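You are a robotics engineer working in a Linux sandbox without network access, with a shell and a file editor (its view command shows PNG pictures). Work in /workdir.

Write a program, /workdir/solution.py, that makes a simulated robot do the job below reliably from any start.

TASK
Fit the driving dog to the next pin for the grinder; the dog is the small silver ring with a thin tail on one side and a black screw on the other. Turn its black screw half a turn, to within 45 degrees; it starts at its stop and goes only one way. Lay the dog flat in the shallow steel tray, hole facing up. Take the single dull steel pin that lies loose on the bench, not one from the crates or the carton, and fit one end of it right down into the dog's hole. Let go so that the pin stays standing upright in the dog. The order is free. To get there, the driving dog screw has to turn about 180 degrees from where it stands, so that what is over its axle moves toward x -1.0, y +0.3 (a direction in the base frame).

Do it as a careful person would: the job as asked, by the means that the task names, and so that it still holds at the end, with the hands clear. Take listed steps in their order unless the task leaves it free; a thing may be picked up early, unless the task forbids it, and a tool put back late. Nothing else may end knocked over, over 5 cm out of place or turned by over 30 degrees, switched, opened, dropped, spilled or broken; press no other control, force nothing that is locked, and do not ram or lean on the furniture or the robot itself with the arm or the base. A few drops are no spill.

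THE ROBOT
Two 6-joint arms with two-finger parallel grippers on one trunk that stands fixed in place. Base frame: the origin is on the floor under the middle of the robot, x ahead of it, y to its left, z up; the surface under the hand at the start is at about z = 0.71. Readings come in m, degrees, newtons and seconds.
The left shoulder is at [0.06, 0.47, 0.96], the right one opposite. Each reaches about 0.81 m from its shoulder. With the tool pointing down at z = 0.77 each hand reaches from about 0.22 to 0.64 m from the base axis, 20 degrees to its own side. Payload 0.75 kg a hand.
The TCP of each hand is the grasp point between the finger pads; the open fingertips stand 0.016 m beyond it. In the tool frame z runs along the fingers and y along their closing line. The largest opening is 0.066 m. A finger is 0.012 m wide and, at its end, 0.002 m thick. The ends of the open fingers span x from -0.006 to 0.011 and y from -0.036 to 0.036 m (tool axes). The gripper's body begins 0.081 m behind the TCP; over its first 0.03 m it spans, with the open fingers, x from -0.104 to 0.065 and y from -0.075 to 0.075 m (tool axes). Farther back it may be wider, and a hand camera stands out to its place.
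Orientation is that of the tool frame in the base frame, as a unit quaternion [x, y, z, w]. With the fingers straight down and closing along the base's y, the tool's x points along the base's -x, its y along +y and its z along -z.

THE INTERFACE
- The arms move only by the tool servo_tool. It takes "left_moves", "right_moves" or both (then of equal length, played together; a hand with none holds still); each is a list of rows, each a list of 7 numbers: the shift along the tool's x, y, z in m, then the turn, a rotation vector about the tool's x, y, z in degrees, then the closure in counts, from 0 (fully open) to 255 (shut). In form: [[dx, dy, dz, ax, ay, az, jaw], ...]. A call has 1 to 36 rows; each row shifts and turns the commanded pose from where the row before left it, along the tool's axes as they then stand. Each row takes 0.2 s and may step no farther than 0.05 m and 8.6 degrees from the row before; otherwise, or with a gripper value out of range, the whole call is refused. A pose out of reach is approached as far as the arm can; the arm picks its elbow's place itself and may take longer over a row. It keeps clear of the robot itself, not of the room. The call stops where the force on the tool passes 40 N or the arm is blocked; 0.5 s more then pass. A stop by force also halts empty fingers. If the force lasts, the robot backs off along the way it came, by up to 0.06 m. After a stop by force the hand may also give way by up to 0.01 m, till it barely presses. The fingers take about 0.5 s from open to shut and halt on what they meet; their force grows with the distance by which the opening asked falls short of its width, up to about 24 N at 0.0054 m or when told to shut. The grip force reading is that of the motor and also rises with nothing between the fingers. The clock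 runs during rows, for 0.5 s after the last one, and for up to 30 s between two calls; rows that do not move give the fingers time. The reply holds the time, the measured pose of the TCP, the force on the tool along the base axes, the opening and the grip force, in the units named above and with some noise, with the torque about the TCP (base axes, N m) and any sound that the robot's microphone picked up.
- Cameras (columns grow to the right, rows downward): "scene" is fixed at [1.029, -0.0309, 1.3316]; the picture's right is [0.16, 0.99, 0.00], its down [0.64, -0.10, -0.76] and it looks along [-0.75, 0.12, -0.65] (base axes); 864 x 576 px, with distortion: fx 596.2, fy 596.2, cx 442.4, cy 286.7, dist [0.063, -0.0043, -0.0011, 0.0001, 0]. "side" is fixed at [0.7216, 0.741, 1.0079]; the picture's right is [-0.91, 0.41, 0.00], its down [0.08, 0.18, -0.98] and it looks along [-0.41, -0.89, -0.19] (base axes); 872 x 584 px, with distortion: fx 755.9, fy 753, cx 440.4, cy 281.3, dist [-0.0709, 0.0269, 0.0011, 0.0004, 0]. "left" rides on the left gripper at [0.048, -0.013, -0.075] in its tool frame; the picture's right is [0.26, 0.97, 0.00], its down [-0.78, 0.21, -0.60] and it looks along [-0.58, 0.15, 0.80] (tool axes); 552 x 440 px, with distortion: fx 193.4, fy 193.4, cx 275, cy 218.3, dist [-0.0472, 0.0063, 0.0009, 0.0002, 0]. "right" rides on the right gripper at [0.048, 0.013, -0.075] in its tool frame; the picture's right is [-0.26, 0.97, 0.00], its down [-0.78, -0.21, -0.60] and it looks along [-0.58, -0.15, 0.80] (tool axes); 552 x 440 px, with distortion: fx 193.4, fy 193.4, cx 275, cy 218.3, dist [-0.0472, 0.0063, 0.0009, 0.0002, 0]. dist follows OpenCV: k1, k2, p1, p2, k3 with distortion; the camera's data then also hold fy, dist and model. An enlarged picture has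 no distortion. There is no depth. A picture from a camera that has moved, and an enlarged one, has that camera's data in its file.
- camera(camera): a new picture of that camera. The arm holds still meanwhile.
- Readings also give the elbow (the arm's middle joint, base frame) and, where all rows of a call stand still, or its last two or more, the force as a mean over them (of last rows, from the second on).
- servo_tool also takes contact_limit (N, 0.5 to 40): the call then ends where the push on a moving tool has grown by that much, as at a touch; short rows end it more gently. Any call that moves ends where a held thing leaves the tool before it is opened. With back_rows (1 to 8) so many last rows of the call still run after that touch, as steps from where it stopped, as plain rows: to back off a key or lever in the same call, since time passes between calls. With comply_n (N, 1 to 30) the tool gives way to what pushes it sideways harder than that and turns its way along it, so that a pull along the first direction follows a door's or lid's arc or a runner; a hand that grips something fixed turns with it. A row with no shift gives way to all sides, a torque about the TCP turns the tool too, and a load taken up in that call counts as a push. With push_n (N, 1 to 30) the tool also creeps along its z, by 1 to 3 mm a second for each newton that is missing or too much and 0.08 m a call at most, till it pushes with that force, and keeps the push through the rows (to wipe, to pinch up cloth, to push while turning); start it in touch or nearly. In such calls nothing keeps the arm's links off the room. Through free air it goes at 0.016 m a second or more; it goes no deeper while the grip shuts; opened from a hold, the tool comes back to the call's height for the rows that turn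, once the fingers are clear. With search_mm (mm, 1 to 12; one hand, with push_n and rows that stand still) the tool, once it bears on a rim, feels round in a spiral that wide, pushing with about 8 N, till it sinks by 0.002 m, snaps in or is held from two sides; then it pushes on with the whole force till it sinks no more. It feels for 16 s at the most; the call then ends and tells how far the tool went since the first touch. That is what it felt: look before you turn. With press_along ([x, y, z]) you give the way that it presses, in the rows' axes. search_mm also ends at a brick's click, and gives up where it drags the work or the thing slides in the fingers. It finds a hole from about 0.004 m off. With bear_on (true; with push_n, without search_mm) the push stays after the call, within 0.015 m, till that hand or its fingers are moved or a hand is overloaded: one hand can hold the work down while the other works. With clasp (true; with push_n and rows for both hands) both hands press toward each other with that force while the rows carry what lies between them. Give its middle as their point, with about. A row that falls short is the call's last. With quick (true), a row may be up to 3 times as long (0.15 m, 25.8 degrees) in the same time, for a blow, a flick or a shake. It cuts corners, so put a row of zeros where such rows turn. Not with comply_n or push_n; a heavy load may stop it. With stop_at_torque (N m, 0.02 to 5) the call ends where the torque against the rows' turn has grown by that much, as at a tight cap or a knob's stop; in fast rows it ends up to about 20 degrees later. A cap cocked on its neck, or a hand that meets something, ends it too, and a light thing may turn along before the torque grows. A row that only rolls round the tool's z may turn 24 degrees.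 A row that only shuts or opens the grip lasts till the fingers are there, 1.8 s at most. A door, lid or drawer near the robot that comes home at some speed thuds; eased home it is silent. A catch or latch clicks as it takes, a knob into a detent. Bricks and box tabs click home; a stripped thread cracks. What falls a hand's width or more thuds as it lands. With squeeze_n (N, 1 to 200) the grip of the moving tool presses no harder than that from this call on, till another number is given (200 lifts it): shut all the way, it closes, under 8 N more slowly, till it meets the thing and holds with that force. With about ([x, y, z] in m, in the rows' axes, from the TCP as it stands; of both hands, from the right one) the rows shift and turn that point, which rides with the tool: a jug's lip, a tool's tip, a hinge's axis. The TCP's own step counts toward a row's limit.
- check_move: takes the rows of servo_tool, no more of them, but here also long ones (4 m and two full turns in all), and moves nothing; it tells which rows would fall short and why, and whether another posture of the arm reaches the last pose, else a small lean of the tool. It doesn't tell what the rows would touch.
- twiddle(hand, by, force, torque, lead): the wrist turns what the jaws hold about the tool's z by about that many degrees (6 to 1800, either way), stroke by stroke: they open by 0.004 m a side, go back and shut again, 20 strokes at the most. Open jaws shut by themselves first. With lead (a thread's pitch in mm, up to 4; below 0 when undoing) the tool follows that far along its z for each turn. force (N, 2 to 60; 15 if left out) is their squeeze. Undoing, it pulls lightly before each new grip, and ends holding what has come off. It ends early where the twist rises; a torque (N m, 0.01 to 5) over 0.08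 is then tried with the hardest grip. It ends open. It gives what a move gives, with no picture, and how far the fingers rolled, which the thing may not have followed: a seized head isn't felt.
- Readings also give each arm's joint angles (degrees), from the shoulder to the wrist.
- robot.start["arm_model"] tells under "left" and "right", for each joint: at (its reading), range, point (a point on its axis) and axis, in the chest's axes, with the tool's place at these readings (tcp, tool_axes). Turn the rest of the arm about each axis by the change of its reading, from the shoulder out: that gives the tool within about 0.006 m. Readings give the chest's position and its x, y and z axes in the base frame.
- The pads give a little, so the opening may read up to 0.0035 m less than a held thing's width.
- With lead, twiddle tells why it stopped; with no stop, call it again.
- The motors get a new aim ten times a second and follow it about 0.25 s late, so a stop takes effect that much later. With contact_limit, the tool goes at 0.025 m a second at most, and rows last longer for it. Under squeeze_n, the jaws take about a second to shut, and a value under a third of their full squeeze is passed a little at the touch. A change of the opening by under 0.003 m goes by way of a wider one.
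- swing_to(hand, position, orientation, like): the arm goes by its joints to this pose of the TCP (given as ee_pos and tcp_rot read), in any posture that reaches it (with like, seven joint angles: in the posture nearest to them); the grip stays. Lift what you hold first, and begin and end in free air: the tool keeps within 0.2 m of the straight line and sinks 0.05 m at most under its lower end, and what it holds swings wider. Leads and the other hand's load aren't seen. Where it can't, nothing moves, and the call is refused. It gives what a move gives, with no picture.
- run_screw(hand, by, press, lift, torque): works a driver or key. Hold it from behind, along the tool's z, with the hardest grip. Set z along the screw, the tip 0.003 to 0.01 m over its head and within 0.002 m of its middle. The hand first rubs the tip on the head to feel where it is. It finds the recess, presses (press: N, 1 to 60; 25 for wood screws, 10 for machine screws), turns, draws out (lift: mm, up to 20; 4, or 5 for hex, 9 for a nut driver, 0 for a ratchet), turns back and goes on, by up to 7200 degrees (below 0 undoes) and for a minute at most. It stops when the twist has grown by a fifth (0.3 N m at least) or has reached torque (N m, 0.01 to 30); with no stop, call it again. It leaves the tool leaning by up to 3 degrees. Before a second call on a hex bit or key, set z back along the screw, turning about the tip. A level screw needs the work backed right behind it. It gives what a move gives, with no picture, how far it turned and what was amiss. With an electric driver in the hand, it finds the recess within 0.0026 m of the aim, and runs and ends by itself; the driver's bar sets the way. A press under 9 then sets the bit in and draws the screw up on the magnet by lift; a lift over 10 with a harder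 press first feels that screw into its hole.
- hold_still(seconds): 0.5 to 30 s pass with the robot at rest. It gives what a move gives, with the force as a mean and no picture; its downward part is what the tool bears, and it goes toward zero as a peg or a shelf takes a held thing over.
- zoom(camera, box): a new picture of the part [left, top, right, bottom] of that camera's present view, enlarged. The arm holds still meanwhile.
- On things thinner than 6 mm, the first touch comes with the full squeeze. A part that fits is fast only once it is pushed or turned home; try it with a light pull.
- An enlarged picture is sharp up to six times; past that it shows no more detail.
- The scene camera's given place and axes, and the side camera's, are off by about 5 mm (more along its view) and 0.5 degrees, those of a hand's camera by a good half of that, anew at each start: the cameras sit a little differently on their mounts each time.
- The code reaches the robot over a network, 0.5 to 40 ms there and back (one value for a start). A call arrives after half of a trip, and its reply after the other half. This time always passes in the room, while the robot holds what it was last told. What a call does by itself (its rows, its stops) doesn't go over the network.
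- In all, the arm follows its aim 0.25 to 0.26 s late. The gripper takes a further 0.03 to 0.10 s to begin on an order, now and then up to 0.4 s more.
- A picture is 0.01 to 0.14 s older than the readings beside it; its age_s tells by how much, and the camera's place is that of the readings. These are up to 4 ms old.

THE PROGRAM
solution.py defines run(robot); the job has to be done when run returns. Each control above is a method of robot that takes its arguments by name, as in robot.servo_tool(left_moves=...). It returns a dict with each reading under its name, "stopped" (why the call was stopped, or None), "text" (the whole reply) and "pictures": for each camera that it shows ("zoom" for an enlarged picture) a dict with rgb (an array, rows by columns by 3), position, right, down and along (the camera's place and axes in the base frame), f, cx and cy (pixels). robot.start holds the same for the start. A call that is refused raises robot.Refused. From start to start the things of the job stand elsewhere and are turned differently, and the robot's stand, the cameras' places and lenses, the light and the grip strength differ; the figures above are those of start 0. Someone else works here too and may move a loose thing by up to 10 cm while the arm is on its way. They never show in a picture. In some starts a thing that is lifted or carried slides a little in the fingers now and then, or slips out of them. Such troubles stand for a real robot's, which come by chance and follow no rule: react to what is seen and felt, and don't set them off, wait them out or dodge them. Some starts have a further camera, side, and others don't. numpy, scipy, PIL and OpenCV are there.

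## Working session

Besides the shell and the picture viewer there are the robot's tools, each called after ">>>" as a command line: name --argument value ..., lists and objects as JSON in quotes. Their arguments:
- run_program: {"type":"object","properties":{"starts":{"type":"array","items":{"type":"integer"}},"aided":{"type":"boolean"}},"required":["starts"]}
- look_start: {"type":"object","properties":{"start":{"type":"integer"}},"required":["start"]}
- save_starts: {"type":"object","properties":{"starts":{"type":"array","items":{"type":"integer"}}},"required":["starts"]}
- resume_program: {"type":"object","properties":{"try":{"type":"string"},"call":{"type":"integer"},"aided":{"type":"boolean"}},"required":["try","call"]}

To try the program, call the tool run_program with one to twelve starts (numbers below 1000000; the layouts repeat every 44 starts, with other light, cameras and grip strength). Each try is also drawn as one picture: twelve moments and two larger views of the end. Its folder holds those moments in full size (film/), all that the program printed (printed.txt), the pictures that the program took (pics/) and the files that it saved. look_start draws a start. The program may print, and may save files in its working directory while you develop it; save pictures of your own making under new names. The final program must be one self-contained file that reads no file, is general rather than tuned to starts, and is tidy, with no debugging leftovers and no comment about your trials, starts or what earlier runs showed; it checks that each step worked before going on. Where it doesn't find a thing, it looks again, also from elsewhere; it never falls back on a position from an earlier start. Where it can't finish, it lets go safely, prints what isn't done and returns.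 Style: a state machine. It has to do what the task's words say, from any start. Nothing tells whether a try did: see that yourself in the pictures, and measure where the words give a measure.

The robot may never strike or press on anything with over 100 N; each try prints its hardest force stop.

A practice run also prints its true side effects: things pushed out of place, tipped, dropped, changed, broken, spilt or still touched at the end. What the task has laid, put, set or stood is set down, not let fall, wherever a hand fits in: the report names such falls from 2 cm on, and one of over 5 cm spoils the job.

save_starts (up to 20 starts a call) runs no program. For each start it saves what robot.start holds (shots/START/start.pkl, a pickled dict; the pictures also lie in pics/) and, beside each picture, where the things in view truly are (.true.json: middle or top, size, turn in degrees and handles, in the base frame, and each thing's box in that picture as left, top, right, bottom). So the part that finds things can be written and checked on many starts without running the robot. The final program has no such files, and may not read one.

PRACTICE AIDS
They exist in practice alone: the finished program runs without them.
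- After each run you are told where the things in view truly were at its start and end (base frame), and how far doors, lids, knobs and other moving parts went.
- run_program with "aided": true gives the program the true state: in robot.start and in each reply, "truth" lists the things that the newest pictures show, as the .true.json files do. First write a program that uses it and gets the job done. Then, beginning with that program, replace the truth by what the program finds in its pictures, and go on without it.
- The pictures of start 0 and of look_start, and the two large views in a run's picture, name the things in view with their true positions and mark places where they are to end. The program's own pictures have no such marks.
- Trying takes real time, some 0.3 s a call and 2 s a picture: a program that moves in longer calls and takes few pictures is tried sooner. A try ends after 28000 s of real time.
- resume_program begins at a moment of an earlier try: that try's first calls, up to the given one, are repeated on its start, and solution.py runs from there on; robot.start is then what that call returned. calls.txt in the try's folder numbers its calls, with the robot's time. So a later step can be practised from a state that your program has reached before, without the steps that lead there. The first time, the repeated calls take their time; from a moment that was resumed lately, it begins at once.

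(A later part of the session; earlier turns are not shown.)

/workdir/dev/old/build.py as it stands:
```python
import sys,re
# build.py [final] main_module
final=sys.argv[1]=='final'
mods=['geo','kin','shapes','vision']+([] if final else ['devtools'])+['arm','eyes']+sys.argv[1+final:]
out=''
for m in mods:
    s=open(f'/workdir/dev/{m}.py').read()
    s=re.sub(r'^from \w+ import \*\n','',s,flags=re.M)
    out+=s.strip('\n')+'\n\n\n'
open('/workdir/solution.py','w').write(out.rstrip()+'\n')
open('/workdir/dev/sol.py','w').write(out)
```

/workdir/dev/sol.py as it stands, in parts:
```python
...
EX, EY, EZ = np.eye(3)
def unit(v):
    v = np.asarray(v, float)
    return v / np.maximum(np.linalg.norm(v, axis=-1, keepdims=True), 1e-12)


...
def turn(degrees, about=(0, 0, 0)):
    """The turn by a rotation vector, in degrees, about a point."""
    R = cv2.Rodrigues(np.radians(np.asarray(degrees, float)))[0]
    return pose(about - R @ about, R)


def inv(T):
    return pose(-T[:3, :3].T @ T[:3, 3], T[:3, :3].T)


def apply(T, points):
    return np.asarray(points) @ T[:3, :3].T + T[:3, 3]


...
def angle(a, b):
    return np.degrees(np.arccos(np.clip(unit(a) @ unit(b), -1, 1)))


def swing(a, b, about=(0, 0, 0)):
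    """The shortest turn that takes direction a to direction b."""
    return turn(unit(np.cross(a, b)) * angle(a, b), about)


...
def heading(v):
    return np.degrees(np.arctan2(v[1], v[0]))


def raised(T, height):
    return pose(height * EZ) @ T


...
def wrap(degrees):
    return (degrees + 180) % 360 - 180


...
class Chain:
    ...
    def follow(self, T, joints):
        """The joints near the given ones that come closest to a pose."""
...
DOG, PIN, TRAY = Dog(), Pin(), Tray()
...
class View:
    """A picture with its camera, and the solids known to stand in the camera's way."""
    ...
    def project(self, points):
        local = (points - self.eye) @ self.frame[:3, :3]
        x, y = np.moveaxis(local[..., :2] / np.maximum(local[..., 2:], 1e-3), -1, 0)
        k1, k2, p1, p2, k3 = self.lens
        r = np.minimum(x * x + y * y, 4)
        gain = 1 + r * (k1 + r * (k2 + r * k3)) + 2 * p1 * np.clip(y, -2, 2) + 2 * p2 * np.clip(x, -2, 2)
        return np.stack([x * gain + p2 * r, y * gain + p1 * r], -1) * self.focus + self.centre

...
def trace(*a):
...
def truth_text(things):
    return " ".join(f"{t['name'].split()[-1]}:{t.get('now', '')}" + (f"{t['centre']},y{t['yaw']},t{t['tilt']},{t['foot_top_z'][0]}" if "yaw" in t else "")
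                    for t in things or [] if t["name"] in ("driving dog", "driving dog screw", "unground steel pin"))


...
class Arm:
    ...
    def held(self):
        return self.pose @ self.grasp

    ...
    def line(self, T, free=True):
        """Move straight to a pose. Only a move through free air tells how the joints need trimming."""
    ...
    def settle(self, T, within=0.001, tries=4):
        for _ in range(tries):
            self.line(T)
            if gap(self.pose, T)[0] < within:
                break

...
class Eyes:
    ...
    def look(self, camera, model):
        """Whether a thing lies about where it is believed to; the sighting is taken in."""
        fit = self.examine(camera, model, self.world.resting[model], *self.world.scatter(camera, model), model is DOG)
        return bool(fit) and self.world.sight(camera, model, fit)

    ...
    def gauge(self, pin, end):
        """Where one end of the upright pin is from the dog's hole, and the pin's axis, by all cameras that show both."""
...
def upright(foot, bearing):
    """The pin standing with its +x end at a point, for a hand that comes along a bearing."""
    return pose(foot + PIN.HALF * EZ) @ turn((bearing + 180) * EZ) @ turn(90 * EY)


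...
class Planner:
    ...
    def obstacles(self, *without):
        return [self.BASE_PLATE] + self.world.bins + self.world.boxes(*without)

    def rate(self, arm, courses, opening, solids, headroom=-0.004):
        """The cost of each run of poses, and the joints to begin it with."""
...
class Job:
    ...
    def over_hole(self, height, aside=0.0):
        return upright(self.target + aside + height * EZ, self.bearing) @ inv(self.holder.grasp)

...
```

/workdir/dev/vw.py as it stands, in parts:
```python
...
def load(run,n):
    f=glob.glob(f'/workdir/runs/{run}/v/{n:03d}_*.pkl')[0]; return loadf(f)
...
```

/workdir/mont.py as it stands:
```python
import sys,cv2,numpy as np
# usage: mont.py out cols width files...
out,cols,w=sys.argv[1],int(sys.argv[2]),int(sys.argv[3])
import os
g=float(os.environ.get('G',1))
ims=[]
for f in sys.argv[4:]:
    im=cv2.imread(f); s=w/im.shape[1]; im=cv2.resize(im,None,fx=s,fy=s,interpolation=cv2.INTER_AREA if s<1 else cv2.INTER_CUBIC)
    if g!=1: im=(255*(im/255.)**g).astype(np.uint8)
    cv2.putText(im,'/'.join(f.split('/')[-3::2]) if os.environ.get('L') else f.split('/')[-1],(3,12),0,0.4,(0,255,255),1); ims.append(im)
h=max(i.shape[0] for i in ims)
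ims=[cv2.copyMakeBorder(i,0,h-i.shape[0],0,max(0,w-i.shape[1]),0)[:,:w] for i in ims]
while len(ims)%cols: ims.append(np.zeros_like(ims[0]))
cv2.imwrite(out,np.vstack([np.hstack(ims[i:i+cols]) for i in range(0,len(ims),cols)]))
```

```bash
cd /workdir/dev; cat vision.py; cat tplan.py; cat dbg.py | head -60
```

```text
from shapes import *
from collections import namedtuple

# --------------------------------------------------------------------------- vision

Fit = namedtuple("Fit", "pose quality seen covariance")
DOWNWARD = np.diag([1., -1, -1])
BINS = 12
BENCH, STAND_FRONT = 0.71, 0.175
BROAD, NARROW = (6, 4, 3, 2, 1.5, 1, 0.8), (2, 1.5, 1.2, 1, 0.8)


class View:
    """A picture with its camera, and the solids known to stand in the camera's way."""

    def __init__(self, image, frame, focus, centre, lens=(0, 0, 0, 0, 0), screens=()):
        self.image, self.frame, self.lens, self.screens = image, frame, lens, list(screens)
        self.focus, self.centre = np.asarray(focus, float), np.asarray(centre, float)
        self.size = np.array(image.shape[1::-1])
        self.slopes = {}

    @classmethod
    def of(cls, picture):
        axes = Rotation.from_matrix(np.column_stack([picture[k] for k in ("right", "down", "along")])).as_matrix()
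        return cls(np.asarray(picture["rgb"], np.float32), pose(picture["position"], axes),
                   (picture["f"], picture.get("fy", picture["f"])), (picture["cx"], picture["cy"]),
                   picture.get("dist", (0, 0, 0, 0, 0)))

    @property
    def eye(self):
        return self.frame[:3, 3]

    def project(self, points):
        local = (points - self.eye) @ self.frame[:3, :3]
        x, y = np.moveaxis(local[..., :2] / np.maximum(local[..., 2:], 1e-3), -1, 0)
        k1, k2, p1, p2, k3 = self.lens
        r = np.minimum(x * x + y * y, 4)
        gain = 1 + r * (k1 + r * (k2 + r * k3)) + 2 * p1 * np.clip(y, -2, 2) + 2 * p2 * np.clip(x, -2, 2)
        return np.stack([x * gain + p2 * r, y * gain + p1 * r], -1) * self.focus + self.centre

    def holds(self, pixels, border=3):
        return ((pixels > border) & (pixels < self.size - 1 - border)).all(axis=-1)

    def flattened(self, axes, middle, half, step):
        """The picture redrawn on the plane through a point, at so many metres a pixel."""
        half = np.ceil(np.asarray(half) / step)
        grid = np.stack(np.meshgrid(np.arange(-half[0], half[0] + 1), np.arange(-half[1], half[1] + 1)), -1)
        source = self.project(middle + step * grid @ axes[:, :2].T).astype(np.float32)
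        shrink = step * self.focus[0] / np.linalg.norm(middle - self.eye)
        image = cv2.GaussianBlur(self.image, (0, 0), max(0.3, 0.4 * shrink))
        local = (middle - self.eye) @ axes
        return View(cv2.remap(image, source, None, cv2.INTER_CUBIC, borderMode=cv2.BORDER_REPLICATE),
                    pose(self.eye, axes), [local[2] / step] * 2, half - local[:2] / step, screens=self.screens)

    def from_above(self, height, step):
        return self.flattened(DOWNWARD, np.array([0.47, 0, BENCH + height]), (0.45, 0.8), step)

    def slope(self, blur):
        """The picture's gradients, in units of what a plain surface shows."""
        if blur not in self.slopes:
            image = cv2.GaussianBlur(self.image, (0, 0), blur)
            gx, gy = (cv2.Scharr(image, -1, *order) / 32 for order in ((1, 0), (0, 1)))
            plain = np.percentile(np.sqrt((gx[::3, ::3] ** 2 + gy[::3, ::3] ** 2).sum(-1)), 35) + 0.25
            self.slopes[blur] = gx / plain, gy / plain
        return self.slopes[blur]

    def edge_maps(self):
        """For each direction, how surely an edge facing that way passes each pixel."""
        gx, gy = self.slope(0.8)
        maps = []
        for phase in np.arange(BINS) * np.pi / BINS:
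            c, s = math.cos(phase), math.sin(phase)
            across = contrast(gx, gy, c, s)
            beside = [cv2.warpAffine(across, np.float32([[1, 0, k * c], [0, 1, k * s]]), across.shape[::-1])
                      for k in (-1, 1)]
            ridge = certainty(across) * (across > 0.9 * np.maximum(*beside))
            maps.append(cv2.GaussianBlur(cv2.dilate(ridge, cv2.getStructuringElement(cv2.MORPH_CROSS, (3, 3))), (0, 0), 0.9))
        return maps

    def outline(self, model, T):
        """A model's visible edge samples: own points, pixels and normals, and the share not screened off."""
        eye = apply(inv(T), self.eye)
        edges = model.edges(eye)
        for solid in model.solids:
            edges = edges[~solid.hides(eye, edges[:, :3])]
        points = apply(T, edges[:, :3])
        pixels = self.project(points)
        free = self.holds(pixels)
        for solid in self.screens:
            free &= ~solid.hides(self.eye, points)
        along = unit(self.project(points + 1e-4 * edges[:, 3:] @ T[:3, :3].T) - pixels)
        return edges[free, :3], pixels[free], along[free, ::-1] * (1, -1), free.mean()

    def crossings(self, pixels, normals, reach, blur):
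        """Where edges cross each normal within reach, and how surely."""
        steps = np.arange(-reach - 1, reach + 2, dtype=float)
        line = pixels[:, None] + steps[:, None] * normals[:, None]
        aside = blur * 2 * normals[:, None, ::-1] * (1, -1)
        gx, gy = (sum(cv2.remap(g, (line + k * aside).astype(np.float32), None, cv2.INTER_CUBIC) for k in (-1, 0, 1)) / 3
                  for g in self.slope(blur))
        profile = contrast(gx, gy, normals[:, 0, None, None], normals[:, 1, None, None])
        before, here, after = profile[:, :-2], profile[:, 1:-1], profile[:, 2:]
        peak = (here > before) & (here >= after)
        where = steps[1:-1] + peak * 0.5 * (after - before) / np.maximum(2 * here - before - after, 1e-6)
        return where, peak * certainty(1.5 * here)


def contrast(gx, gy, c, s):
    across, along = (np.sqrt(np.einsum("...k,...k", g, g)) for g in (gx * c + gy * s, gy * c - gx * s))
    return np.maximum(across - along, 0) * (along < 0.5 * across)


def certainty(strength):
    return strength ** 2 / (strength ** 2 + 7)


def search(view, model, guesses, reach, keep, crowding=0.0):
    """Slide each guess over a flattened view; the best-matching poses with their scores."""
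    step = ((guesses[0][:3, 3] - view.eye) @ view.frame[:3, 2]) / view.focus[0]
    r = int(np.ceil(reach / step))
    maps = [np.pad(m, r) for m in view.edge_maps()]
    clutter = np.max(maps, axis=0)
    found = []
    for T in guesses:
        _, pixels, normals, seen = view.outline(model, T)
        if len(pixels) < 12:
            continue
        bins = np.round(np.arctan2(normals[:, 1], normals[:, 0]) * BINS / np.pi).astype(int) % BINS
        score = np.zeros((2 * r + 1, 2 * r + 1), np.float32)
        for (u, v), k in zip(np.round(pixels).astype(int), bins):
            score += maps[k][v:v + 2 * r + 1, u:u + 2 * r + 1]
        score *= seen ** 0.3 / len(pixels)
        if crowding:
            halo = view.project(apply(T, model.halo))
            for u, v in np.round(halo[view.holds(halo)]).astype(int):
                score -= crowding / len(halo) * clutter[v:v + 2 * r + 1, u:u + 2 * r + 1]
        _, best, _, where = cv2.minMaxLoc(score)
        depth = (T[:3, 3] - view.eye) @ view.frame[:3, 2]
        found.append((best, pose(view.frame[:3, :2] @ (np.array(where) - r) * depth / view.focus[0]) @ T))
    return sorted(found, key=lambda item: -item[0])[:keep]


def refine(view, model, T, prior, spread, widths):
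    """Pull a pose onto the picture's edges. The spread (mm and degrees, own axes) ties it to the prior."""
    tie = 1 / np.asarray(spread, float) ** 2
    nudges = [pose(1e-4 * e) for e in np.eye(3)] + [turn(0.1 * e) for e in np.eye(3)]
    for width in widths:
        points, pixels, normals, seen = view.outline(model, T)
        if len(points) < 12:
            return Fit(T, 0.0, seen, np.diag(1 / tie))
        where, sure = view.crossings(pixels, normals, int(2.5 * width + 1), 1.8 if width > 2 else 1.0)
        J = np.column_stack([10 * ((view.project(apply(T @ n, points)) - pixels) * normals).sum(1) for n in nudges])
        away = offset(np.eye(4), inv(prior) @ T)
        step = np.zeros(6)
        for _ in range(4):
            pull = sure * np.exp(-0.5 * ((where - (J @ step)[:, None]) / width) ** 2)
            support = pull.max(axis=1)
            pull = pull ** 2 / ((pull ** 2).sum(axis=1, keepdims=True) + 0.08) / (1 + width ** 2)
            covariance = np.linalg.inv((J.T * pull.sum(1)) @ J + np.diag(tie))
            step = covariance @ (J.T @ (pull * where).sum(1) - tie * away)
        T = T @ pose(step[:3] / 1000) @ turn(step[3:])
    to_base = np.kron(np.eye(2), T[:3, :3])
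    return Fit(T, float(support.mean()), seen, to_base @ covariance @ to_base.T)


def locate(view, model, guess, spread, reach, yaws=(0,)):
    """Find a model within reach of a guess."""
    middle = guess[:3, 3]
    ray = unit(middle - view.eye)
    axes = (swing(view.frame[:3, 2], ray) @ view.frame)[:3, :3]
    size = np.linalg.norm(model.bounds, axis=1).max()
    coarse = view.flattened(axes, middle, [1.5 * size + reach] * 2, max(size / 110, reach / 120))
    scatter = np.random.default_rng(0).uniform(-1.6, 1.6, (max(60 // len(yaws), 1), 6)) * spread
    scatter[0] = 0
    guesses = [pose(ray * (ray @ guess[:3, :3] @ d[:3]) / 1000) @ guess @ turn(yaw * EZ) @ turn(d[3:])
               for yaw in yaws for d in scatter]

    def best_from(starts):
        priors = [guess @ turn(heading((inv(guess) @ T)[:3, 0]) * EZ) if len(yaws) > 1 else guess for T in starts]
        fits = [refine(view, model, T, prior, spread, widths) for T, prior in zip(starts, priors) for widths in (BROAD, NARROW)]
        return max(fits, key=lambda fit: fit.quality * fit.seen ** 0.2)

    fit = best_from([guess] + [T for _, T in search(coarse, model, guesses, reach, 4)])
    for _ in range(3):
        T, quality = fit.pose, fit.quality
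        shaken = [T @ turn(sign * min(spread[k], 2) * np.eye(3)[k - 3]) for k in (4, 5) for sign in (-1, 1)]
        shaken += [pose(sign * 0.025 * (middle - view.eye)) @ T for sign in (-1, 0, 1)]
        fit = best_from(shaken + [pose(T[:3, 3], guess[:3, :3])] + [T @ turn(180 * EZ)] * (len(yaws) > 1))
        if fit.quality < quality + 0.02:
            break
    return fit


def candidates(view, model, count=4):
    """The likeliest separate places of a thing lying on the bench, with their scores."""
    places = corners((0.25, 0.45, 0.65), np.arange(-0.4, 0.5, 0.2), [BENCH + model.REST])
    guesses = [flat(*place, yaw) for place in places for yaw in np.arange(0, model.period, model.yaw_step)]
    level = view.from_above(model.REST, 0.0015)
    level.screens = []
    chosen = []
    for score, T in search(level, model, guesses, 0.1, 400, crowding=0.8):
        apart = all(gap(T, other)[0] > 0.04 for _, other in chosen)
        if apart and T[0, 3] > STAND_FRONT + 0.03 and view.outline(model, T)[3] > 0.6:
            chosen.append((score, T))
        if len(chosen) == count:
            break
    return chosen


def red_bins(view):
    """Boxes round whatever is red and stands tall on the bench."""
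    step, red = 0.005, True
    for height in (0.075, 0.01):
        level = view.from_above(height, step)
        red = red & (level.image[..., 0] > 12 + 1.8 * level.image[..., 1:].max(axis=-1))
    boxes = []
    for outline in cv2.findContours(red.astype(np.uint8), cv2.RETR_EXTERNAL, cv2.CHAIN_APPROX_SIMPLE)[0]:
        if cv2.contourArea(outline) * step ** 2 > 0.002:
            ground = level.eye[:2] + (outline[:, 0] - level.centre) * (step, -step)
            (x, y), (long, wide), yaw = cv2.minAreaRect(ground.astype(np.float32))
            box = Solid.box((-long / 2, long / 2), (-wide / 2, wide / 2), (0, 0.12))
            boxes.append(box.grown(0.012).moved(flat(x, y, BENCH, yaw)))
    return boxes


def consensus(normals, values, errors):
    """The point that agrees best with planes of given errors, paying little heed to those that stand out."""
    weights = 1 / errors
    for tolerance in np.geomspace(40, 2, 12):
        point = np.linalg.lstsq(normals * weights[:, None], values * weights, rcond=None)[0]
        weights = 1 / np.hypot(errors, (normals @ point - values) / tolerance)
    return point
import sys,time
from dbg import start,truth
import sol
from sol import *
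cv2.setNumThreads(1)
class R:
    Refused=KeyError
def sim(s,rng=None):
    r=R(); r.start=start(s); J=Job(r); W=J.world; P=J.planner; t=truth(s)
    for m in (TRAY,DOG,PIN): W.assume(m,t[m.name],1)
    if rng is not None:
        m=(DOG,PIN)[rng.integers(2)]
        while True:
            a=rng.uniform(0,7);T=pose(rng.uniform(.03,.1)*np.array([np.cos(a),np.sin(a),0]))@t[m.name]@turn(rng.uniform(-30,30)*EZ)
            if clearance(apply(T,m.core),0.015,P.obstacles(m))>0 and T[0,3]>0.24: break
        W.assume(m,T,1)
    out=[f'{s:2d} bins{len(W.bins)}']+([f'{m.name}->{T[:2,3]}'] if rng is not None else [])
    def go(a,q):
        if abs(q-a.joints).max()>2:
            st=P.route(a,q); z=max(a.chain.forward(x)[2,3] for x in st)
            if a.load: out.append(f'[z{z-.71:.2f} dq{abs(q-a.joints).max():.0f}{"X" if q[4]*a.joints[4]<0 else ""}]')
            a.joints=q.copy()
    def park(a): go(a,Job.PARK)
    def setpose(a,T): a.joints=a.chain.follow(T,a.joints)
    def put(a,spot):
        park(a.partner); go(a,spot[1]); W.assume(a.load,spot[0],1); setpose(a,backed(spot[0]@inv(a.grasp),.08)); a.load=None
    def aside(a):
        spot=P.put(a,*P.spots(a.load,P.onward(a.load)))
        if not spot: raise Setback('nospot')
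        out.append(f'aside({spot[0][0,3]:.2f},{spot[0][1,3]:.2f},{heading(spot[0][:3,0]):.0f})'); put(a,spot)
    t0=time.time()
    try:
        for k in range(7):
            p=P.pick(J.wanted); a=p.arm; z=p.grip[:3,2]
            out.append(f'| {a.side[0]}:{p.model.name}{"" if p.working else "~"} c{p.cost:.1f} tilt{-np.degrees(np.arcsin(p.grip[2,0])):.0f} lean{np.degrees(np.arcsin(p.grip[2,1])):.0f}')
            park(a.partner); go(a,p.joints); L=W.resting[p.model]; W.forget(p.model); W.vacated.append(apply(L,p.model.bounds))
            a.load=p.model; a.grasp=inv(p.grip) if p.model is DOG else squared(inv(p.grip)); setpose(a,raised(L@p.grip,LIFT))
            if not p.working: aside(a); continue
            if p.model is DOG:
                if not J.screw_turned:
                    m=P.meeting(a,180)
                    if not m: out.append('NOMEET'); aside(a); continue
                    go(a,m.joints); c,j,ro=P.turning(a.partner,a.held[None],180); b=cheapest(c[0],j[0]); go(a.partner,b.joints)
                    out.append(f'meet({a.held[0,3]:.2f},{a.held[1,3]:.2f},{a.held[2,3]-.71:.2f},y{heading(a.held[:3,0]):.0f},p{np.degrees(np.arcsin(a.held[2,0])):.0f},r{ro[b.index]})c{b.cost:.1f}')
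                    for sh in (.25,.5,.75,1): setpose(a.partner,a.held@on_screw(ro[b.index]+180*sh,.05))
                    J.turned=180
                park(a.partner); b=P.put(a,*P.berths())
                if not b: out.append('NOBERTH'); aside(a); continue
                put(a,b); out.append('laid')
            else:
                c,j,be=P.inserting(a,W.hole[None],a.grasp[None]); b=cheapest(c[0,:,0],j[0,:,0]); go(a,b.joints)
                v=P.viewpoint(a.partner,W.hole,38); out.append(f'ins c{b.cost:.1f} a{b.index[0]*15-45}')
                if v:
                    go(a.partner,v.joints); d=W.hole-W.camera(a.partner.side)[:3,3]; out.append(f'view d{np.linalg.norm(d):.2f} az{wrap(heading(d)-be[0][b.index]):.0f}')
                else: out.append('NOVIEW')
                setpose(a,backed(raised(a.pose,-.044),.05)); a.load=None; W.assume(PIN,upright(W.hole-.014*EZ,0),0); park(a.partner); park(a)
                break
        else: out.append('LOOP')
    except Setback as e: out.append(f'FAIL {e}')
    print(*out,f'{time.time()-t0:.0f}s',flush=True)
if __name__=='__main__':
    for s in eval(sys.argv[1]): sim(s%44,np.random.default_rng(s) if s>=44 else None)
from vision import *
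import pickle,json,glob,time
np.set_printoptions(precision=2,suppress=True,linewidth=200)
def start(s): return pickle.load(open(f'/workdir/shots/{s}/start.pkl','rb'))
def truth_poses(things):
    T={}
    for t in things:
        if 'centre' not in t: continue
        if t['name']=='driving dog': T['dog']=flat(*t['centre'],t['yaw'])@pose((0.0165,0,0))
        if t['name']=='unground steel pin': T['pin']=flat(*t['centre'],t['yaw'])
        if t['name']=='steel tray': T['tray']=flat(*t['centre'][:2],0.735,t['yaw'])
    return T
def truth(s): return truth_poses([t for f in glob.glob(f'/workdir/shots/{s}/pics/*.true.json') for t in json.load(open(f))['things']])
def draw(view,items,scale=1,g=0.7,text=''):
    im=(255*(np.clip(view.image[...,::-1],0,255)/255.)**g).astype(np.uint8)
    im=cv2.resize(im,None,fx=scale,fy=scale,interpolation=cv2.INTER_CUBIC)
    for k,(m,T) in enumerate(items):
        for p in view.outline(m,T)[1]:
            cv2.circle(im,tuple(np.round(((p+.5)*scale-.5)*16).astype(int)),14,[(0,0,255),(0,255,0),(255,100,0),(0,255,255)][k%4],-1,cv2.LINE_AA,4)
    cv2.putText(im,text,(3,14),0,0.5,(0,255,255),1)
    return im
def sheet(ims,cols,name='a',w=None):
    if w: ims=[cv2.resize(i,None,fx=w/i.shape[1],fy=w/i.shape[1],interpolation=cv2.INTER_AREA) for i in ims]
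    h=max(i.shape[0] for i in ims);w=max(i.shape[1] for i in ims)
    ims=[cv2.copyMakeBorder(i,0,h-i.shape[0],0,w-i.shape[1],0) for i in ims]
    while len(ims)%cols: ims.append(np.zeros_like(ims[0]))
    cv2.imwrite(f'/workdir/pics/{name}.png',np.vstack([np.hstack(ims[i:i+cols]) for i in range(0,len(ims),cols)]))
def pic(path):
    p=json.load(open(path[:-4]+'.json'));p['rgb']=cv2.imread(path)[...,::-1];return View.of(p)
def crop(v,m,T,im,scale,mar=15):
    P=v.outline(m,T)[1];a=np.maximum(P.min(0)-mar,0)*scale;b=(P.max(0)+mar)*scale
    return im[int(a[1]):int(b[1]),int(a[0]):int(b[0])]
def shape_fit(make,p0,sig,items,spread,widths=(5,4,3,2,1.5,1,1,1)):
    """items: (view, pose, group, arg); one 6-dof correction a group"""
    p=np.array(p0,float);G=sorted({i[2] for i in items});D={g:np.zeros(6) for g in G};n=len(p)
    mk=lambda d: pose(d[:3]/1000)@turn(d[3:])
    for w in widths:
        N=n+6*len(G);H=np.diag(np.r_[1/np.array(sig,float)**2,np.tile(1/np.array(spread,float)**2,len(G))]);b=-H@np.r_[p-p0,np.concatenate([D[g] for g in G])];Q=[]
        for v,T0,g,arg in items:
            T=T0@mk(D[g]);m=make(p,arg);eye=apply(inv(T),v.eye);E=m.edges(eye)[:,:3]
            pts,px,nr,_=v.outline(m,T);idx=[np.argmin(((E-x)**2).sum(1)) for x in pts]
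            where,sure=v.crossings(px,nr,int(2.5*w+1),1.8 if w>2 else 1.0)
            pull=sure*np.exp(-.5*(where/w)**2);Q.append(pull.max(1).mean());pull=pull**2/((pull**2).sum(1,keepdims=True)+.08)
            J=np.zeros((len(pts),N))
            for k in range(n):
                q=p.copy();q[k]+=.02;J[:,k]=((v.project(apply(T,make(q,arg).edges(eye)[idx,:3]))-px)*nr).sum(1)/.02
            for k in range(6):
                J[:,n+6*G.index(g)+k]=((v.project(apply(T0@mk(D[g]+.05*np.eye(6)[k]),pts))-px)*nr).sum(1)/.05
            H+=(J.T*pull.sum(1))@J;b+=J.T@(pull*where).sum(1)
        s=np.linalg.solve(H,b);p+=s[:n]
        for i,g in enumerate(G): D[g]+=s[n+6*i:n+6*i+6]
    print('p',p,'\nsd',np.sqrt(np.diag(np.linalg.inv(H)))[:n]*.4,'Q',np.mean(Q))
    return p,D
```

```bash
cd /workdir/dev; cat > exp8.py <<'EOF'
def experiment(job, state):
    arm = job.holder
    def tip(): return apply(arm.held, PIN.HALF * EX)
    def aimed():
        for _ in range(4):
            arm.settle(job.over_hole(0.013), 0.002)
            (place, axis), t = job.eyes.gauge(arm.held, PIN.HALF), tip()
            job.target = t - place
            arm.grasp = inv(arm.pose) @ swing(arm.held[:3, 0], axis, t) @ arm.held
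            if np.linalg.norm(place[:2]) < 0.004 and place[2] > 0.008 and angle(axis, -EZ) < 1.5:
                break
    def up():
        arm.line(raised(arm.pose, job.depth + 0.012)); job.eyes.look(arm.partner.side, DOG)
    job.eyes.look(arm.side, DOG); job.target = job.world.hole
    rng = np.random.default_rng(1)
    for again in range(3):
        aimed(); t0 = job.target
        u = job.world.resting[DOG][:3, 0]; v = np.cross(EZ, u)
        def now(): return "(%.1f %.1f %.1f|%.0f %.0f)" % (*np.array([u, v, EZ]) @ (1000 * (tip() - t0)), *np.degrees(-np.array([u, v]) @ arm.held[:3, 0]))
        def at(foot, tilt): return turn(tilt * v, foot) @ upright(foot, job.bearing) @ inv(arm.grasp)
        c = job.planner.rate(arm, np.array([[at(t0, 0), at(t0 - 0.005 * EZ, 14)]]), PIN.WIDTH, job.planner.obstacles(PIN, DOG))[0][0]
        trace("# rel", wrap(heading(u) - job.bearing), "cost", c, arm.side, arm.joints, arm.chain.follow(at(t0, 14), arm.joints), "trim", arm.trim)
        a = rng.uniform(0, 7); e = 0.0007 * np.array([np.cos(a), np.sin(a), 0])
        aim = t0 + e
        arm.settle(at(aim - 0.003 * u + 0.006 * EZ, 14)); log = [now()]
        for ahead, aside, depth, tilt in [(-3, 0, 1.5, 14), (-1.5, 0.7, 2.5, 14), (-0.3, -0.7, 4, 14), (1, 0, 6, 14), (0.5, 0, 7, 10), (0, 0, 8, 6), (0, 0, 10, 3), (0, 0, 13, 1), (0, 0, 15, 0)]:
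            T = at(aim + (ahead * u + aside * v - depth * EZ) / 1000, tilt)
            q = arm.chain.follow(T, arm.joints); q0 = arm.joints
            arm.line(T, free=False); log.append(now())
            if not again: trace("     ", log[-1], q - q0, arm.joints - q, truth_text(arm.reply.get("truth"))[-45:])
        trace("#  e", 1000 * np.array([e @ u, e @ v]), *log, truth_text(arm.reply.get("truth"))[-5:])
        job.target = tip() * (1, 1, 0) + job.target[2] * EZ
        up()
EOF
python3 build.py ck=/workdir/runs/026_start0/ck/0094_ENTER.pkl exp=exp8
```

```text
(no output)
```

>>> resume_program --try "026_start0" --call 94 --aided true

```text
start 0: the program ran to its end; ended at 306 s after 72 calls; force stops 0; side effects: blank is still touched; picture: runs/035_start0/film.png
truly, at the start (base frame, m): driving dog screw middle [0.35, 0.061, 0.717], turned to 0.0 degrees (shut 0.0, open 450.0); driving dog middle [0.337, 0.018, 0.717], turned 73.0 degrees; steel tray top [0.58, 0.113, 0.713], turned -35.0 degrees; unground steel pin middle [0.289, -0.187, 0.716], turned -151.0 degrees; driving dog bore top [0.342, 0.034, 0.71], turned 53.0 degrees; steel tray middle [0.58, 0.113, 0.722], turned -35.0 degrees; rubber stamp middle [0.75, -0.07, 0.749], turned 90.0 degrees; index card middle [0.74, -0.21, 0.711], turned -90.0 degrees; red reject bin middle [0.63, -0.44, 0.772], turned -90.0 degrees
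truly, at the end (base frame, m): driving dog screw middle [0.557, 0.088, 0.721], turned to 180.6 degrees (shut 0.0, open 450.0); driving dog middle [0.528, 0.123, 0.721], turned -51.0 degrees; steel tray top [0.58, 0.113, 0.713], turned -35.0 degrees; unground steel pin middle [0.547, 0.111, 0.803], turned -54.0 degrees; driving dog bore top [0.539, 0.11, 0.714], turned -71.0 degrees; screw tip middle [0.545, 0.102, 0.721], slid to 0.0005 (shut 0.0, open 0.001); steel tray middle [0.58, 0.113, 0.722], turned -35.0 degrees; rubber stamp middle [0.75, -0.07, 0.749], turned 90.0 degrees; comparator plunger middle [0.861, 0.13, 0.879], slid to -0.0 (shut 0.0, open 0.005); comparator arm middle [0.92, 0.13, 0.867], turned to 100.0 degrees (shut 0.0, open 100.0); index card middle [0.74, -0.21, 0.711], turned -90.0 degrees; paint brush middle [0.86, -0.18, 0.718], turned -92.0 degrees
truly, parts that move: driving dog screw turns from 0 (shut) to 450 (open) degrees: 0 at the start, 0 to 180.6 on the way, 180.6 at the end; comparator plunger slides from 0 (shut) to 5 (open) mm: -0 at the start, -0 to -0 on the way, -0 at the end; comparator arm turns from 0 (shut) to 100 (open) degrees: 100 at the start, 100 to 100 on the way, 100 at the end; screw tip slides from 0 (shut) to 1 (open) mm: 0.5 at the start, 0.5 to 0.5 on the way, 0.5 at the end
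```

```bash
cd /workdir; grep -v "^  \[" runs/035_*/out.txt | cut -c1-330 | head -40
```

```text
   gauge [-0.59 -2.88  8.19] expected [-0.4  -0.49 11.68] residuals [-0.04 -0.15 -0.07  0.08] lean [ 1.3  -0.31] [0. 0.]
# rel -115.87929557644446 cost 3.264503622528274 right [ 45.76  63.16  44.67  47.69  21.85 -57.7 ] [ 41.44  65.75  45.89  76.73  26.65 -77.97] trim [ 0.03  0.77  0.04  0.05 -0.21 -0.02]
      (-2.8 1.5 2.8|14 -0) [-0.    0.83  0.26  1.76 -0.06 -2.04] [ 0.01 -0.24 -0.11  0.14 -0.3   0.24] 14 pin:[0.547, 0.103, 0.801],y127.0,t95,0.726
      (-1.4 2.0 2.9|14 -1) [-0.16  0.55 -0.3  -0.28  0.45 -0.14] [ 0.03 -0.5   0.24  0.49 -0.19 -0.66] 14 pin:[0.548, 0.102, 0.801],y125.0,t96,0.726
      (1.0 -1.0 -1.5|14 -0) [-0.14  0.25  0.58  0.58  0.18 -0.59] [-0.13 -0.27  0.11 -0.19  0.06  0.29] 14 pin:[0.548, 0.099, 0.797],y126.0,t96,0.722
      (0.7 0.8 -1.0|14 -0) [ 0.    0.71 -0.6   0.1   0.06 -0.24] [ 0.02 -0.38 -0.06 -0.29 -0.1   0.54] .714 pin:[0.549, 0.1, 0.797],y125.0,t96,0.722
      (1.2 1.0 -5.5|10 -0) [ 1.36 -0.3   0.04 -5.95 -2.37  2.88] [ 0.01  0.03 -0.3  -0.44 -0.25  0.52] 14 pin:[0.546, 0.104, 0.794],y123.0,t94,0.718
      (1.8 -0.3 -9.5|6 0) [ 1.42 -0.45 -0.08 -7.35 -1.93  4.5 ] [-0.05  0.06  0.12 -0.16 -0.45  0.5 ] 14 pin:[0.543, 0.107, 0.791],y118.0,t93,0.716
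      (1.5 -1.0 -11.9|3 -0) [ 1.12 -0.06 -0.67 -6.57 -0.93  4.13] [-0.07 -0.02  0.36  0.37 -0.27 -0.53] 0.714 pin:[0.54, 0.11, 0.789],y95.0,t92,0.714
      (1.0 -0.2 -11.9|1 -0) [ 0.79  0.29 -0.9  -5.11 -0.57  3.87] [-0.06 -0.31  0.52  0.61 -0.41 -0.47] .714 pin:[0.538, 0.112, 0.79],y41.0,t91,0.714
      (0.4 -0.2 -12.1|-0 -0) [ 0.43  0.53 -0.86 -3.16  0.03  2.32] [-0.04 -0.5   0.62  0.87 -0.26 -1.02] 0.714 pin:[0.536, 0.114, 0.79],y0.0,t91,0.714
#  e [-0.18 -0.68] (-2.8 1.2 8.6|14 -0) (-2.8 1.5 2.8|14 -0) (-1.4 2.0 2.9|14 -1) (1.0 -1.0 -1.5|14 -0) (0.7 0.8 -1.0|14 -0) (1.2 1.0 -5.5|10 -0) (1.8 -0.3 -9.5|6 0) (1.5 -1.0 -11.9|3 -0) (1.0 -0.2 -11.9|1 -0) (0.4 -0.2 -12.1|-0 -0) 0.714
      sight left dog [ 3.68  2.9  -0.41  0.05  0.22 -0.25] 12.0
   gauge [ 0.48  2.84 12.39] expected [ 0.1   0.91 14.13] residuals [ 0.21  0.48  0.81 -0.89] lean [-1.62  0.29] [0. 0.]
   gauge [ 2.79 -1.95 10.26] expected [-0.7  -2.94 14.8 ] residuals [ 0.06  0.12  0.1  -0.29] lean [-0.66  0.15] [0. 0.]
# rel -115.64612405428103 cost 3.1728058097089478 right [ 45.52  62.55  44.99  47.09  22.76 -57.  ] [ 40.76  65.73  45.53  75.11  28.77 -74.66] trim [ 0.02  0.24 -0.42 -0.09 -0.02  0.07]
#  e [0.23 0.66] (-2.8 1.7 8.9|14 -0) (-1.9 1.9 2.3|14 -0) (-0.9 3.1 1.5|14 -0) (0.4 1.9 -0.6|14 -0) (0.8 3.4 0.9|14 -1) (1.8 5.8 0.3|10 -1) (2.7 6.0 -0.5|6 -1) (1.9 7.1 -1.6|3 -1) (1.8 7.7 -2.1|1 -2) (1.9 7.8 -2.3|-0 -2) 0.724
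      sight left dog [-1.65  2.07 -0.95 -0.02  0.27  0.64] 3.4
   gauge [ 0.51  2.7  15.16] expected [ 4.81  2.22 17.13] residuals [ 0.18  0.3   0.9  -0.5 ] lean [1.41 1.65] [0. 0.]
   gauge [-3.47  0.31 13.52] expected [ 3.7   0.18 15.64] residuals [ 0.11  0.26  1.96 -0.55] lean [-0.15  0.09] [-0.  0.]
# rel -115.75960360428634 cost 4.503212860193079 right [ 45.21  62.53  46.17  53.89  21.16 -64.1 ] [ 40.21  66.88  45.06  80.44  28.18 -80.55] trim [ 0.01 -0.03 -0.27 -0.2  -0.02  0.17]
#  e [-0.21  0.67] (-2.1 1.0 8.9|14 -0) (-2.6 2.9 7.8|14 -1) (-1.8 4.0 7.9|14 -1) (-1.0 5.1 7.6|14 -1) (-0.2 6.0 7.2|14 -1) (-0.3 4.7 6.6|10 -1) (0.1 8.3 6.0|6 -2) (-0.5 7.8 4.9|3 -1) (-1.4 8.3 4.7|1 -2) (-0.6 8.2 4.4|-0 -2) 0.728
      sight left dog [-1.1   0.25  0.39 -0.15  0.18  0.46] 1.2
```

```bash
cd /workdir; grep -E "^  \[|gauge" runs/035_*/out.txt | cut -c1-200 | head -50; ls runs/035_start0/v | grep jpg | tr '\n' ' '
```

```text
  [27] scene stick q=0.89 seen=0.40 off [ 0.  -1.1 -3.5 -0.2 -0.6  0. ]
  [28] scene ring q=0.70 seen=0.93 off [ 4.9 -0.1  5.   0.1 -0.3  0.1]
  [29] left stick q=0.82 seen=0.36 off [ 1.4 -2.4 -4.  -0.3  0.4  0. ]
  [30] left ring q=0.69 seen=0.83 off [ 0.1  0.5  0.4  0.1 -0.3  0. ]
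   gauge [-0.59 -2.88  8.19] expected [-0.4  -0.49 11.68] residuals [-0.04 -0.15 -0.07  0.08] lean [ 1.3  -0.31] [0. 0.]
  [31] left dog q=0.72 seen=0.76 off [-3.7 -2.9  0.4 -0.1 -0.2  0.2]
  [32] scene stick q=0.88 seen=0.37 off [-1.5 -0.5  0.   0.4 -0.2 -0. ]
  [33] scene ring q=0.71 seen=0.94 off [ 1.5 -2.5  4.8  0.2 -0.4  0.1]
  [34] left stick q=0.83 seen=0.38 off [ 1.9 -1.8 -5.5  0.8 -0.7  0. ]
  [35] left ring q=0.71 seen=0.87 off [-1.5 -0.9  0.5 -0.  -0.3  0.2]
   gauge [ 0.48  2.84 12.39] expected [ 0.1   0.91 14.13] residuals [ 0.21  0.48  0.81 -0.89] lean [-1.62  0.29] [0. 0.]
  [36] scene stick q=0.89 seen=0.40 off [ 0.5 -0.2 -4.2 -0.1 -0.5 -0. ]
  [37] scene ring q=0.72 seen=0.92 off [ 1.9 -2.5  5.2  0.1 -0.4  0.2]
  [38] left stick q=0.84 seen=0.37 off [ 3.1 -1.1 -5.9  0.1 -0.4  0. ]
  [39] left ring q=0.73 seen=0.85 off [-1.6 -0.8  0.5  0.1 -0.4  0.2]
   gauge [ 2.79 -1.95 10.26] expected [-0.7  -2.94 14.8 ] residuals [ 0.06  0.12  0.1  -0.29] lean [-0.66  0.15] [0. 0.]
  [40] left dog q=0.72 seen=0.81 off [ 1.6 -2.1  0.9  0.  -0.3 -0.6]
  [41] scene stick q=0.92 seen=0.36 off [-1.3  0.  -0.  -1.8  0.6 -0. ]
  [42] scene ring q=0.69 seen=0.95 off [ 4.9 -3.4  4.8  0.1 -0.4 -0.6]
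  [43] left stick q=0.82 seen=0.38 off [ 3.  -0.1 -6.8 -1.7  1.3 -0. ]
  [44] left ring q=0.72 seen=0.89 off [ 1.  -0.5 -0.6  0.2 -0.2 -0.3]
   gauge [ 0.51  2.7  15.16] expected [ 4.81  2.22 17.13] residuals [ 0.18  0.3   0.9  -0.5 ] lean [1.41 1.65] [0. 0.]
  [45] scene stick q=0.92 seen=0.36 off [-2.4 -3.2  2.4 -0.   0.3  0. ]
  [46] scene ring q=0.68 seen=0.95 off [ 4.8 -3.4  4.7  0.  -0.3 -0.6]
  [47] left stick q=0.76 seen=0.39 off [ 1.1 -3.2 -8.7 -0.   0.1 -0. ]
  [48] left ring q=0.72 seen=0.86 off [ 1.3 -0.7 -0.8  0.1 -0.2 -0.4]
   gauge [-3.47  0.31 13.52] expected [ 3.7   0.18 15.64] residuals [ 0.11  0.26  1.96 -0.55] lean [-0.15  0.09] [-0.  0.]
  [49] left dog q=0.68 seen=0.92 off [ 1.1 -0.3 -0.4  0.2 -0.2 -0.5]
027_scene_stick.jpg 028_scene_ring.jpg 029_left_stick.jpg 030_left_ring.jpg 031_left_dog.jpg 032_scene_stick.jpg 033_scene_ring.jpg 034_left_stick.jpg 035_left_ring.jpg 036_scene_stick.jpg 037_scene_ring.jpg 038_left_stick.jpg 039_left_ring.jpg 040_left_dog.jpg 041_scene_stick.jpg 042_scene_ring.jpg 043_left_stick.jpg 044_left_ring.jpg 045_scene_stick.jpg 046_scene_ring.jpg 047_left_stick.jpg 048_left_ring.jpg 049_left_dog.jpg 
```

```bash
cd /workdir; V=runs/035_start0/v; python3 mont.py pics/a.png 3 520 $V/027*.jpg $V/029*.jpg $V/030*.jpg $V/045*.jpg $V/047*.jpg $V/046*.jpg
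```

```text
(no output)
```

View /workdir/pics/a.png

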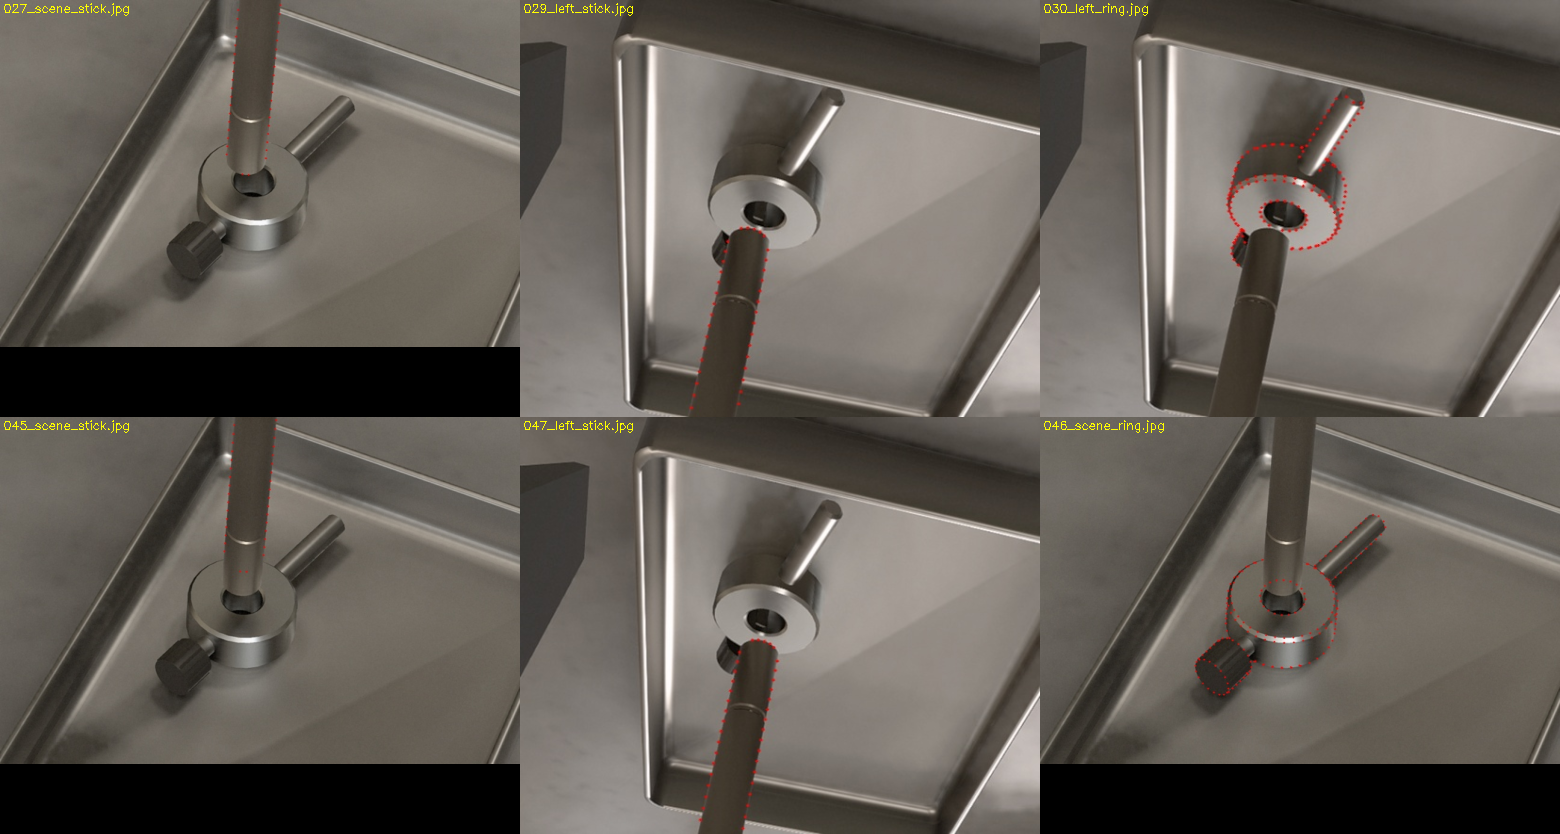

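```bash
cd /workdir/dev; cat vw.py; cat > t17.py <<'EOF'
from dbg import *
from vw import load
import glob,re
ims=[]
for run in ('035_start0','026_start40','026_start9','026_start4','025_start3','025_start23'):
    fs=sorted(glob.glob(f'/workdir/runs/{run}/v/*stick.pkl'))[:2]+sorted(glob.glob(f'/workdir/runs/{run}/v/*t_pin.pkl'))[:1]
    for f in fs:
        d=pickle.load(open(f,'rb'))
        v=View(cv2.imdecode(d['png'],1).astype(np.float32),d['frame'],d['focus'],d['centre'],d['lens'])
        T=d['fit'][0]; eye=apply(inv(T),v.eye); front=unit(eye*(0,1,1)); side=np.cross(EX,front)
        xs=np.arange(-80,80,0.1)/1000; ys=np.arange(-3,3,0.1)/1000
        P=xs[None,:,None]*EX+ys[:,None,None]*side+np.sqrt(.006**2-ys**2)[:,None,None]*front
        im=cv2.remap(v.image,v.project(apply(T,P)).astype(np.float32),None,cv2.INTER_CUBIC)
        im=(255*(np.clip(im[...,::-1],0,255)/255)**.7).astype(np.uint8).copy()
        for k in range(0,1600,50): im[:5 if k%100 else 10,k]=(0,255,255)
        cv2.putText(im,run+f[-22:],(600,25),0,.45,(0,255,0),1)
        ims.append(im)
cv2.imwrite('/workdir/pics/a.png',np.vstack(ims))
EOF
python3 t17.py
```

```text
from sol import *
import pickle,glob,sys
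def load(run,n):
    f=glob.glob(f'/workdir/runs/{run}/v/{n:03d}_*.pkl')[0]; return loadf(f)
def loadf(f):
    d=pickle.load(open(f,'rb'))
    v=View(cv2.imdecode(d['png'],1).astype(np.float32),d['frame'],d['focus'],d['centre'],d['lens'],[Solid(p) for p in d['screens']])
    return v,d['guess'],Fit(*d['fit'])
def crop(v,T,pts,size=500,mar=8):
    P=v.project(apply(T,pts));c=(P.min(0)+P.max(0))/2;h=(P.max(0)-P.min(0)).max()/2+mar
    s=size/2/h;M=np.float32([[s,0,size/2-s*c[0]],[0,s,size/2-s*c[1]]])
    return (255*(np.clip(cv2.warpAffine(v.image,M,(size,size),flags=cv2.INTER_CUBIC),0,255)[...,::-1]/255)**.7).astype(np.uint8)
```

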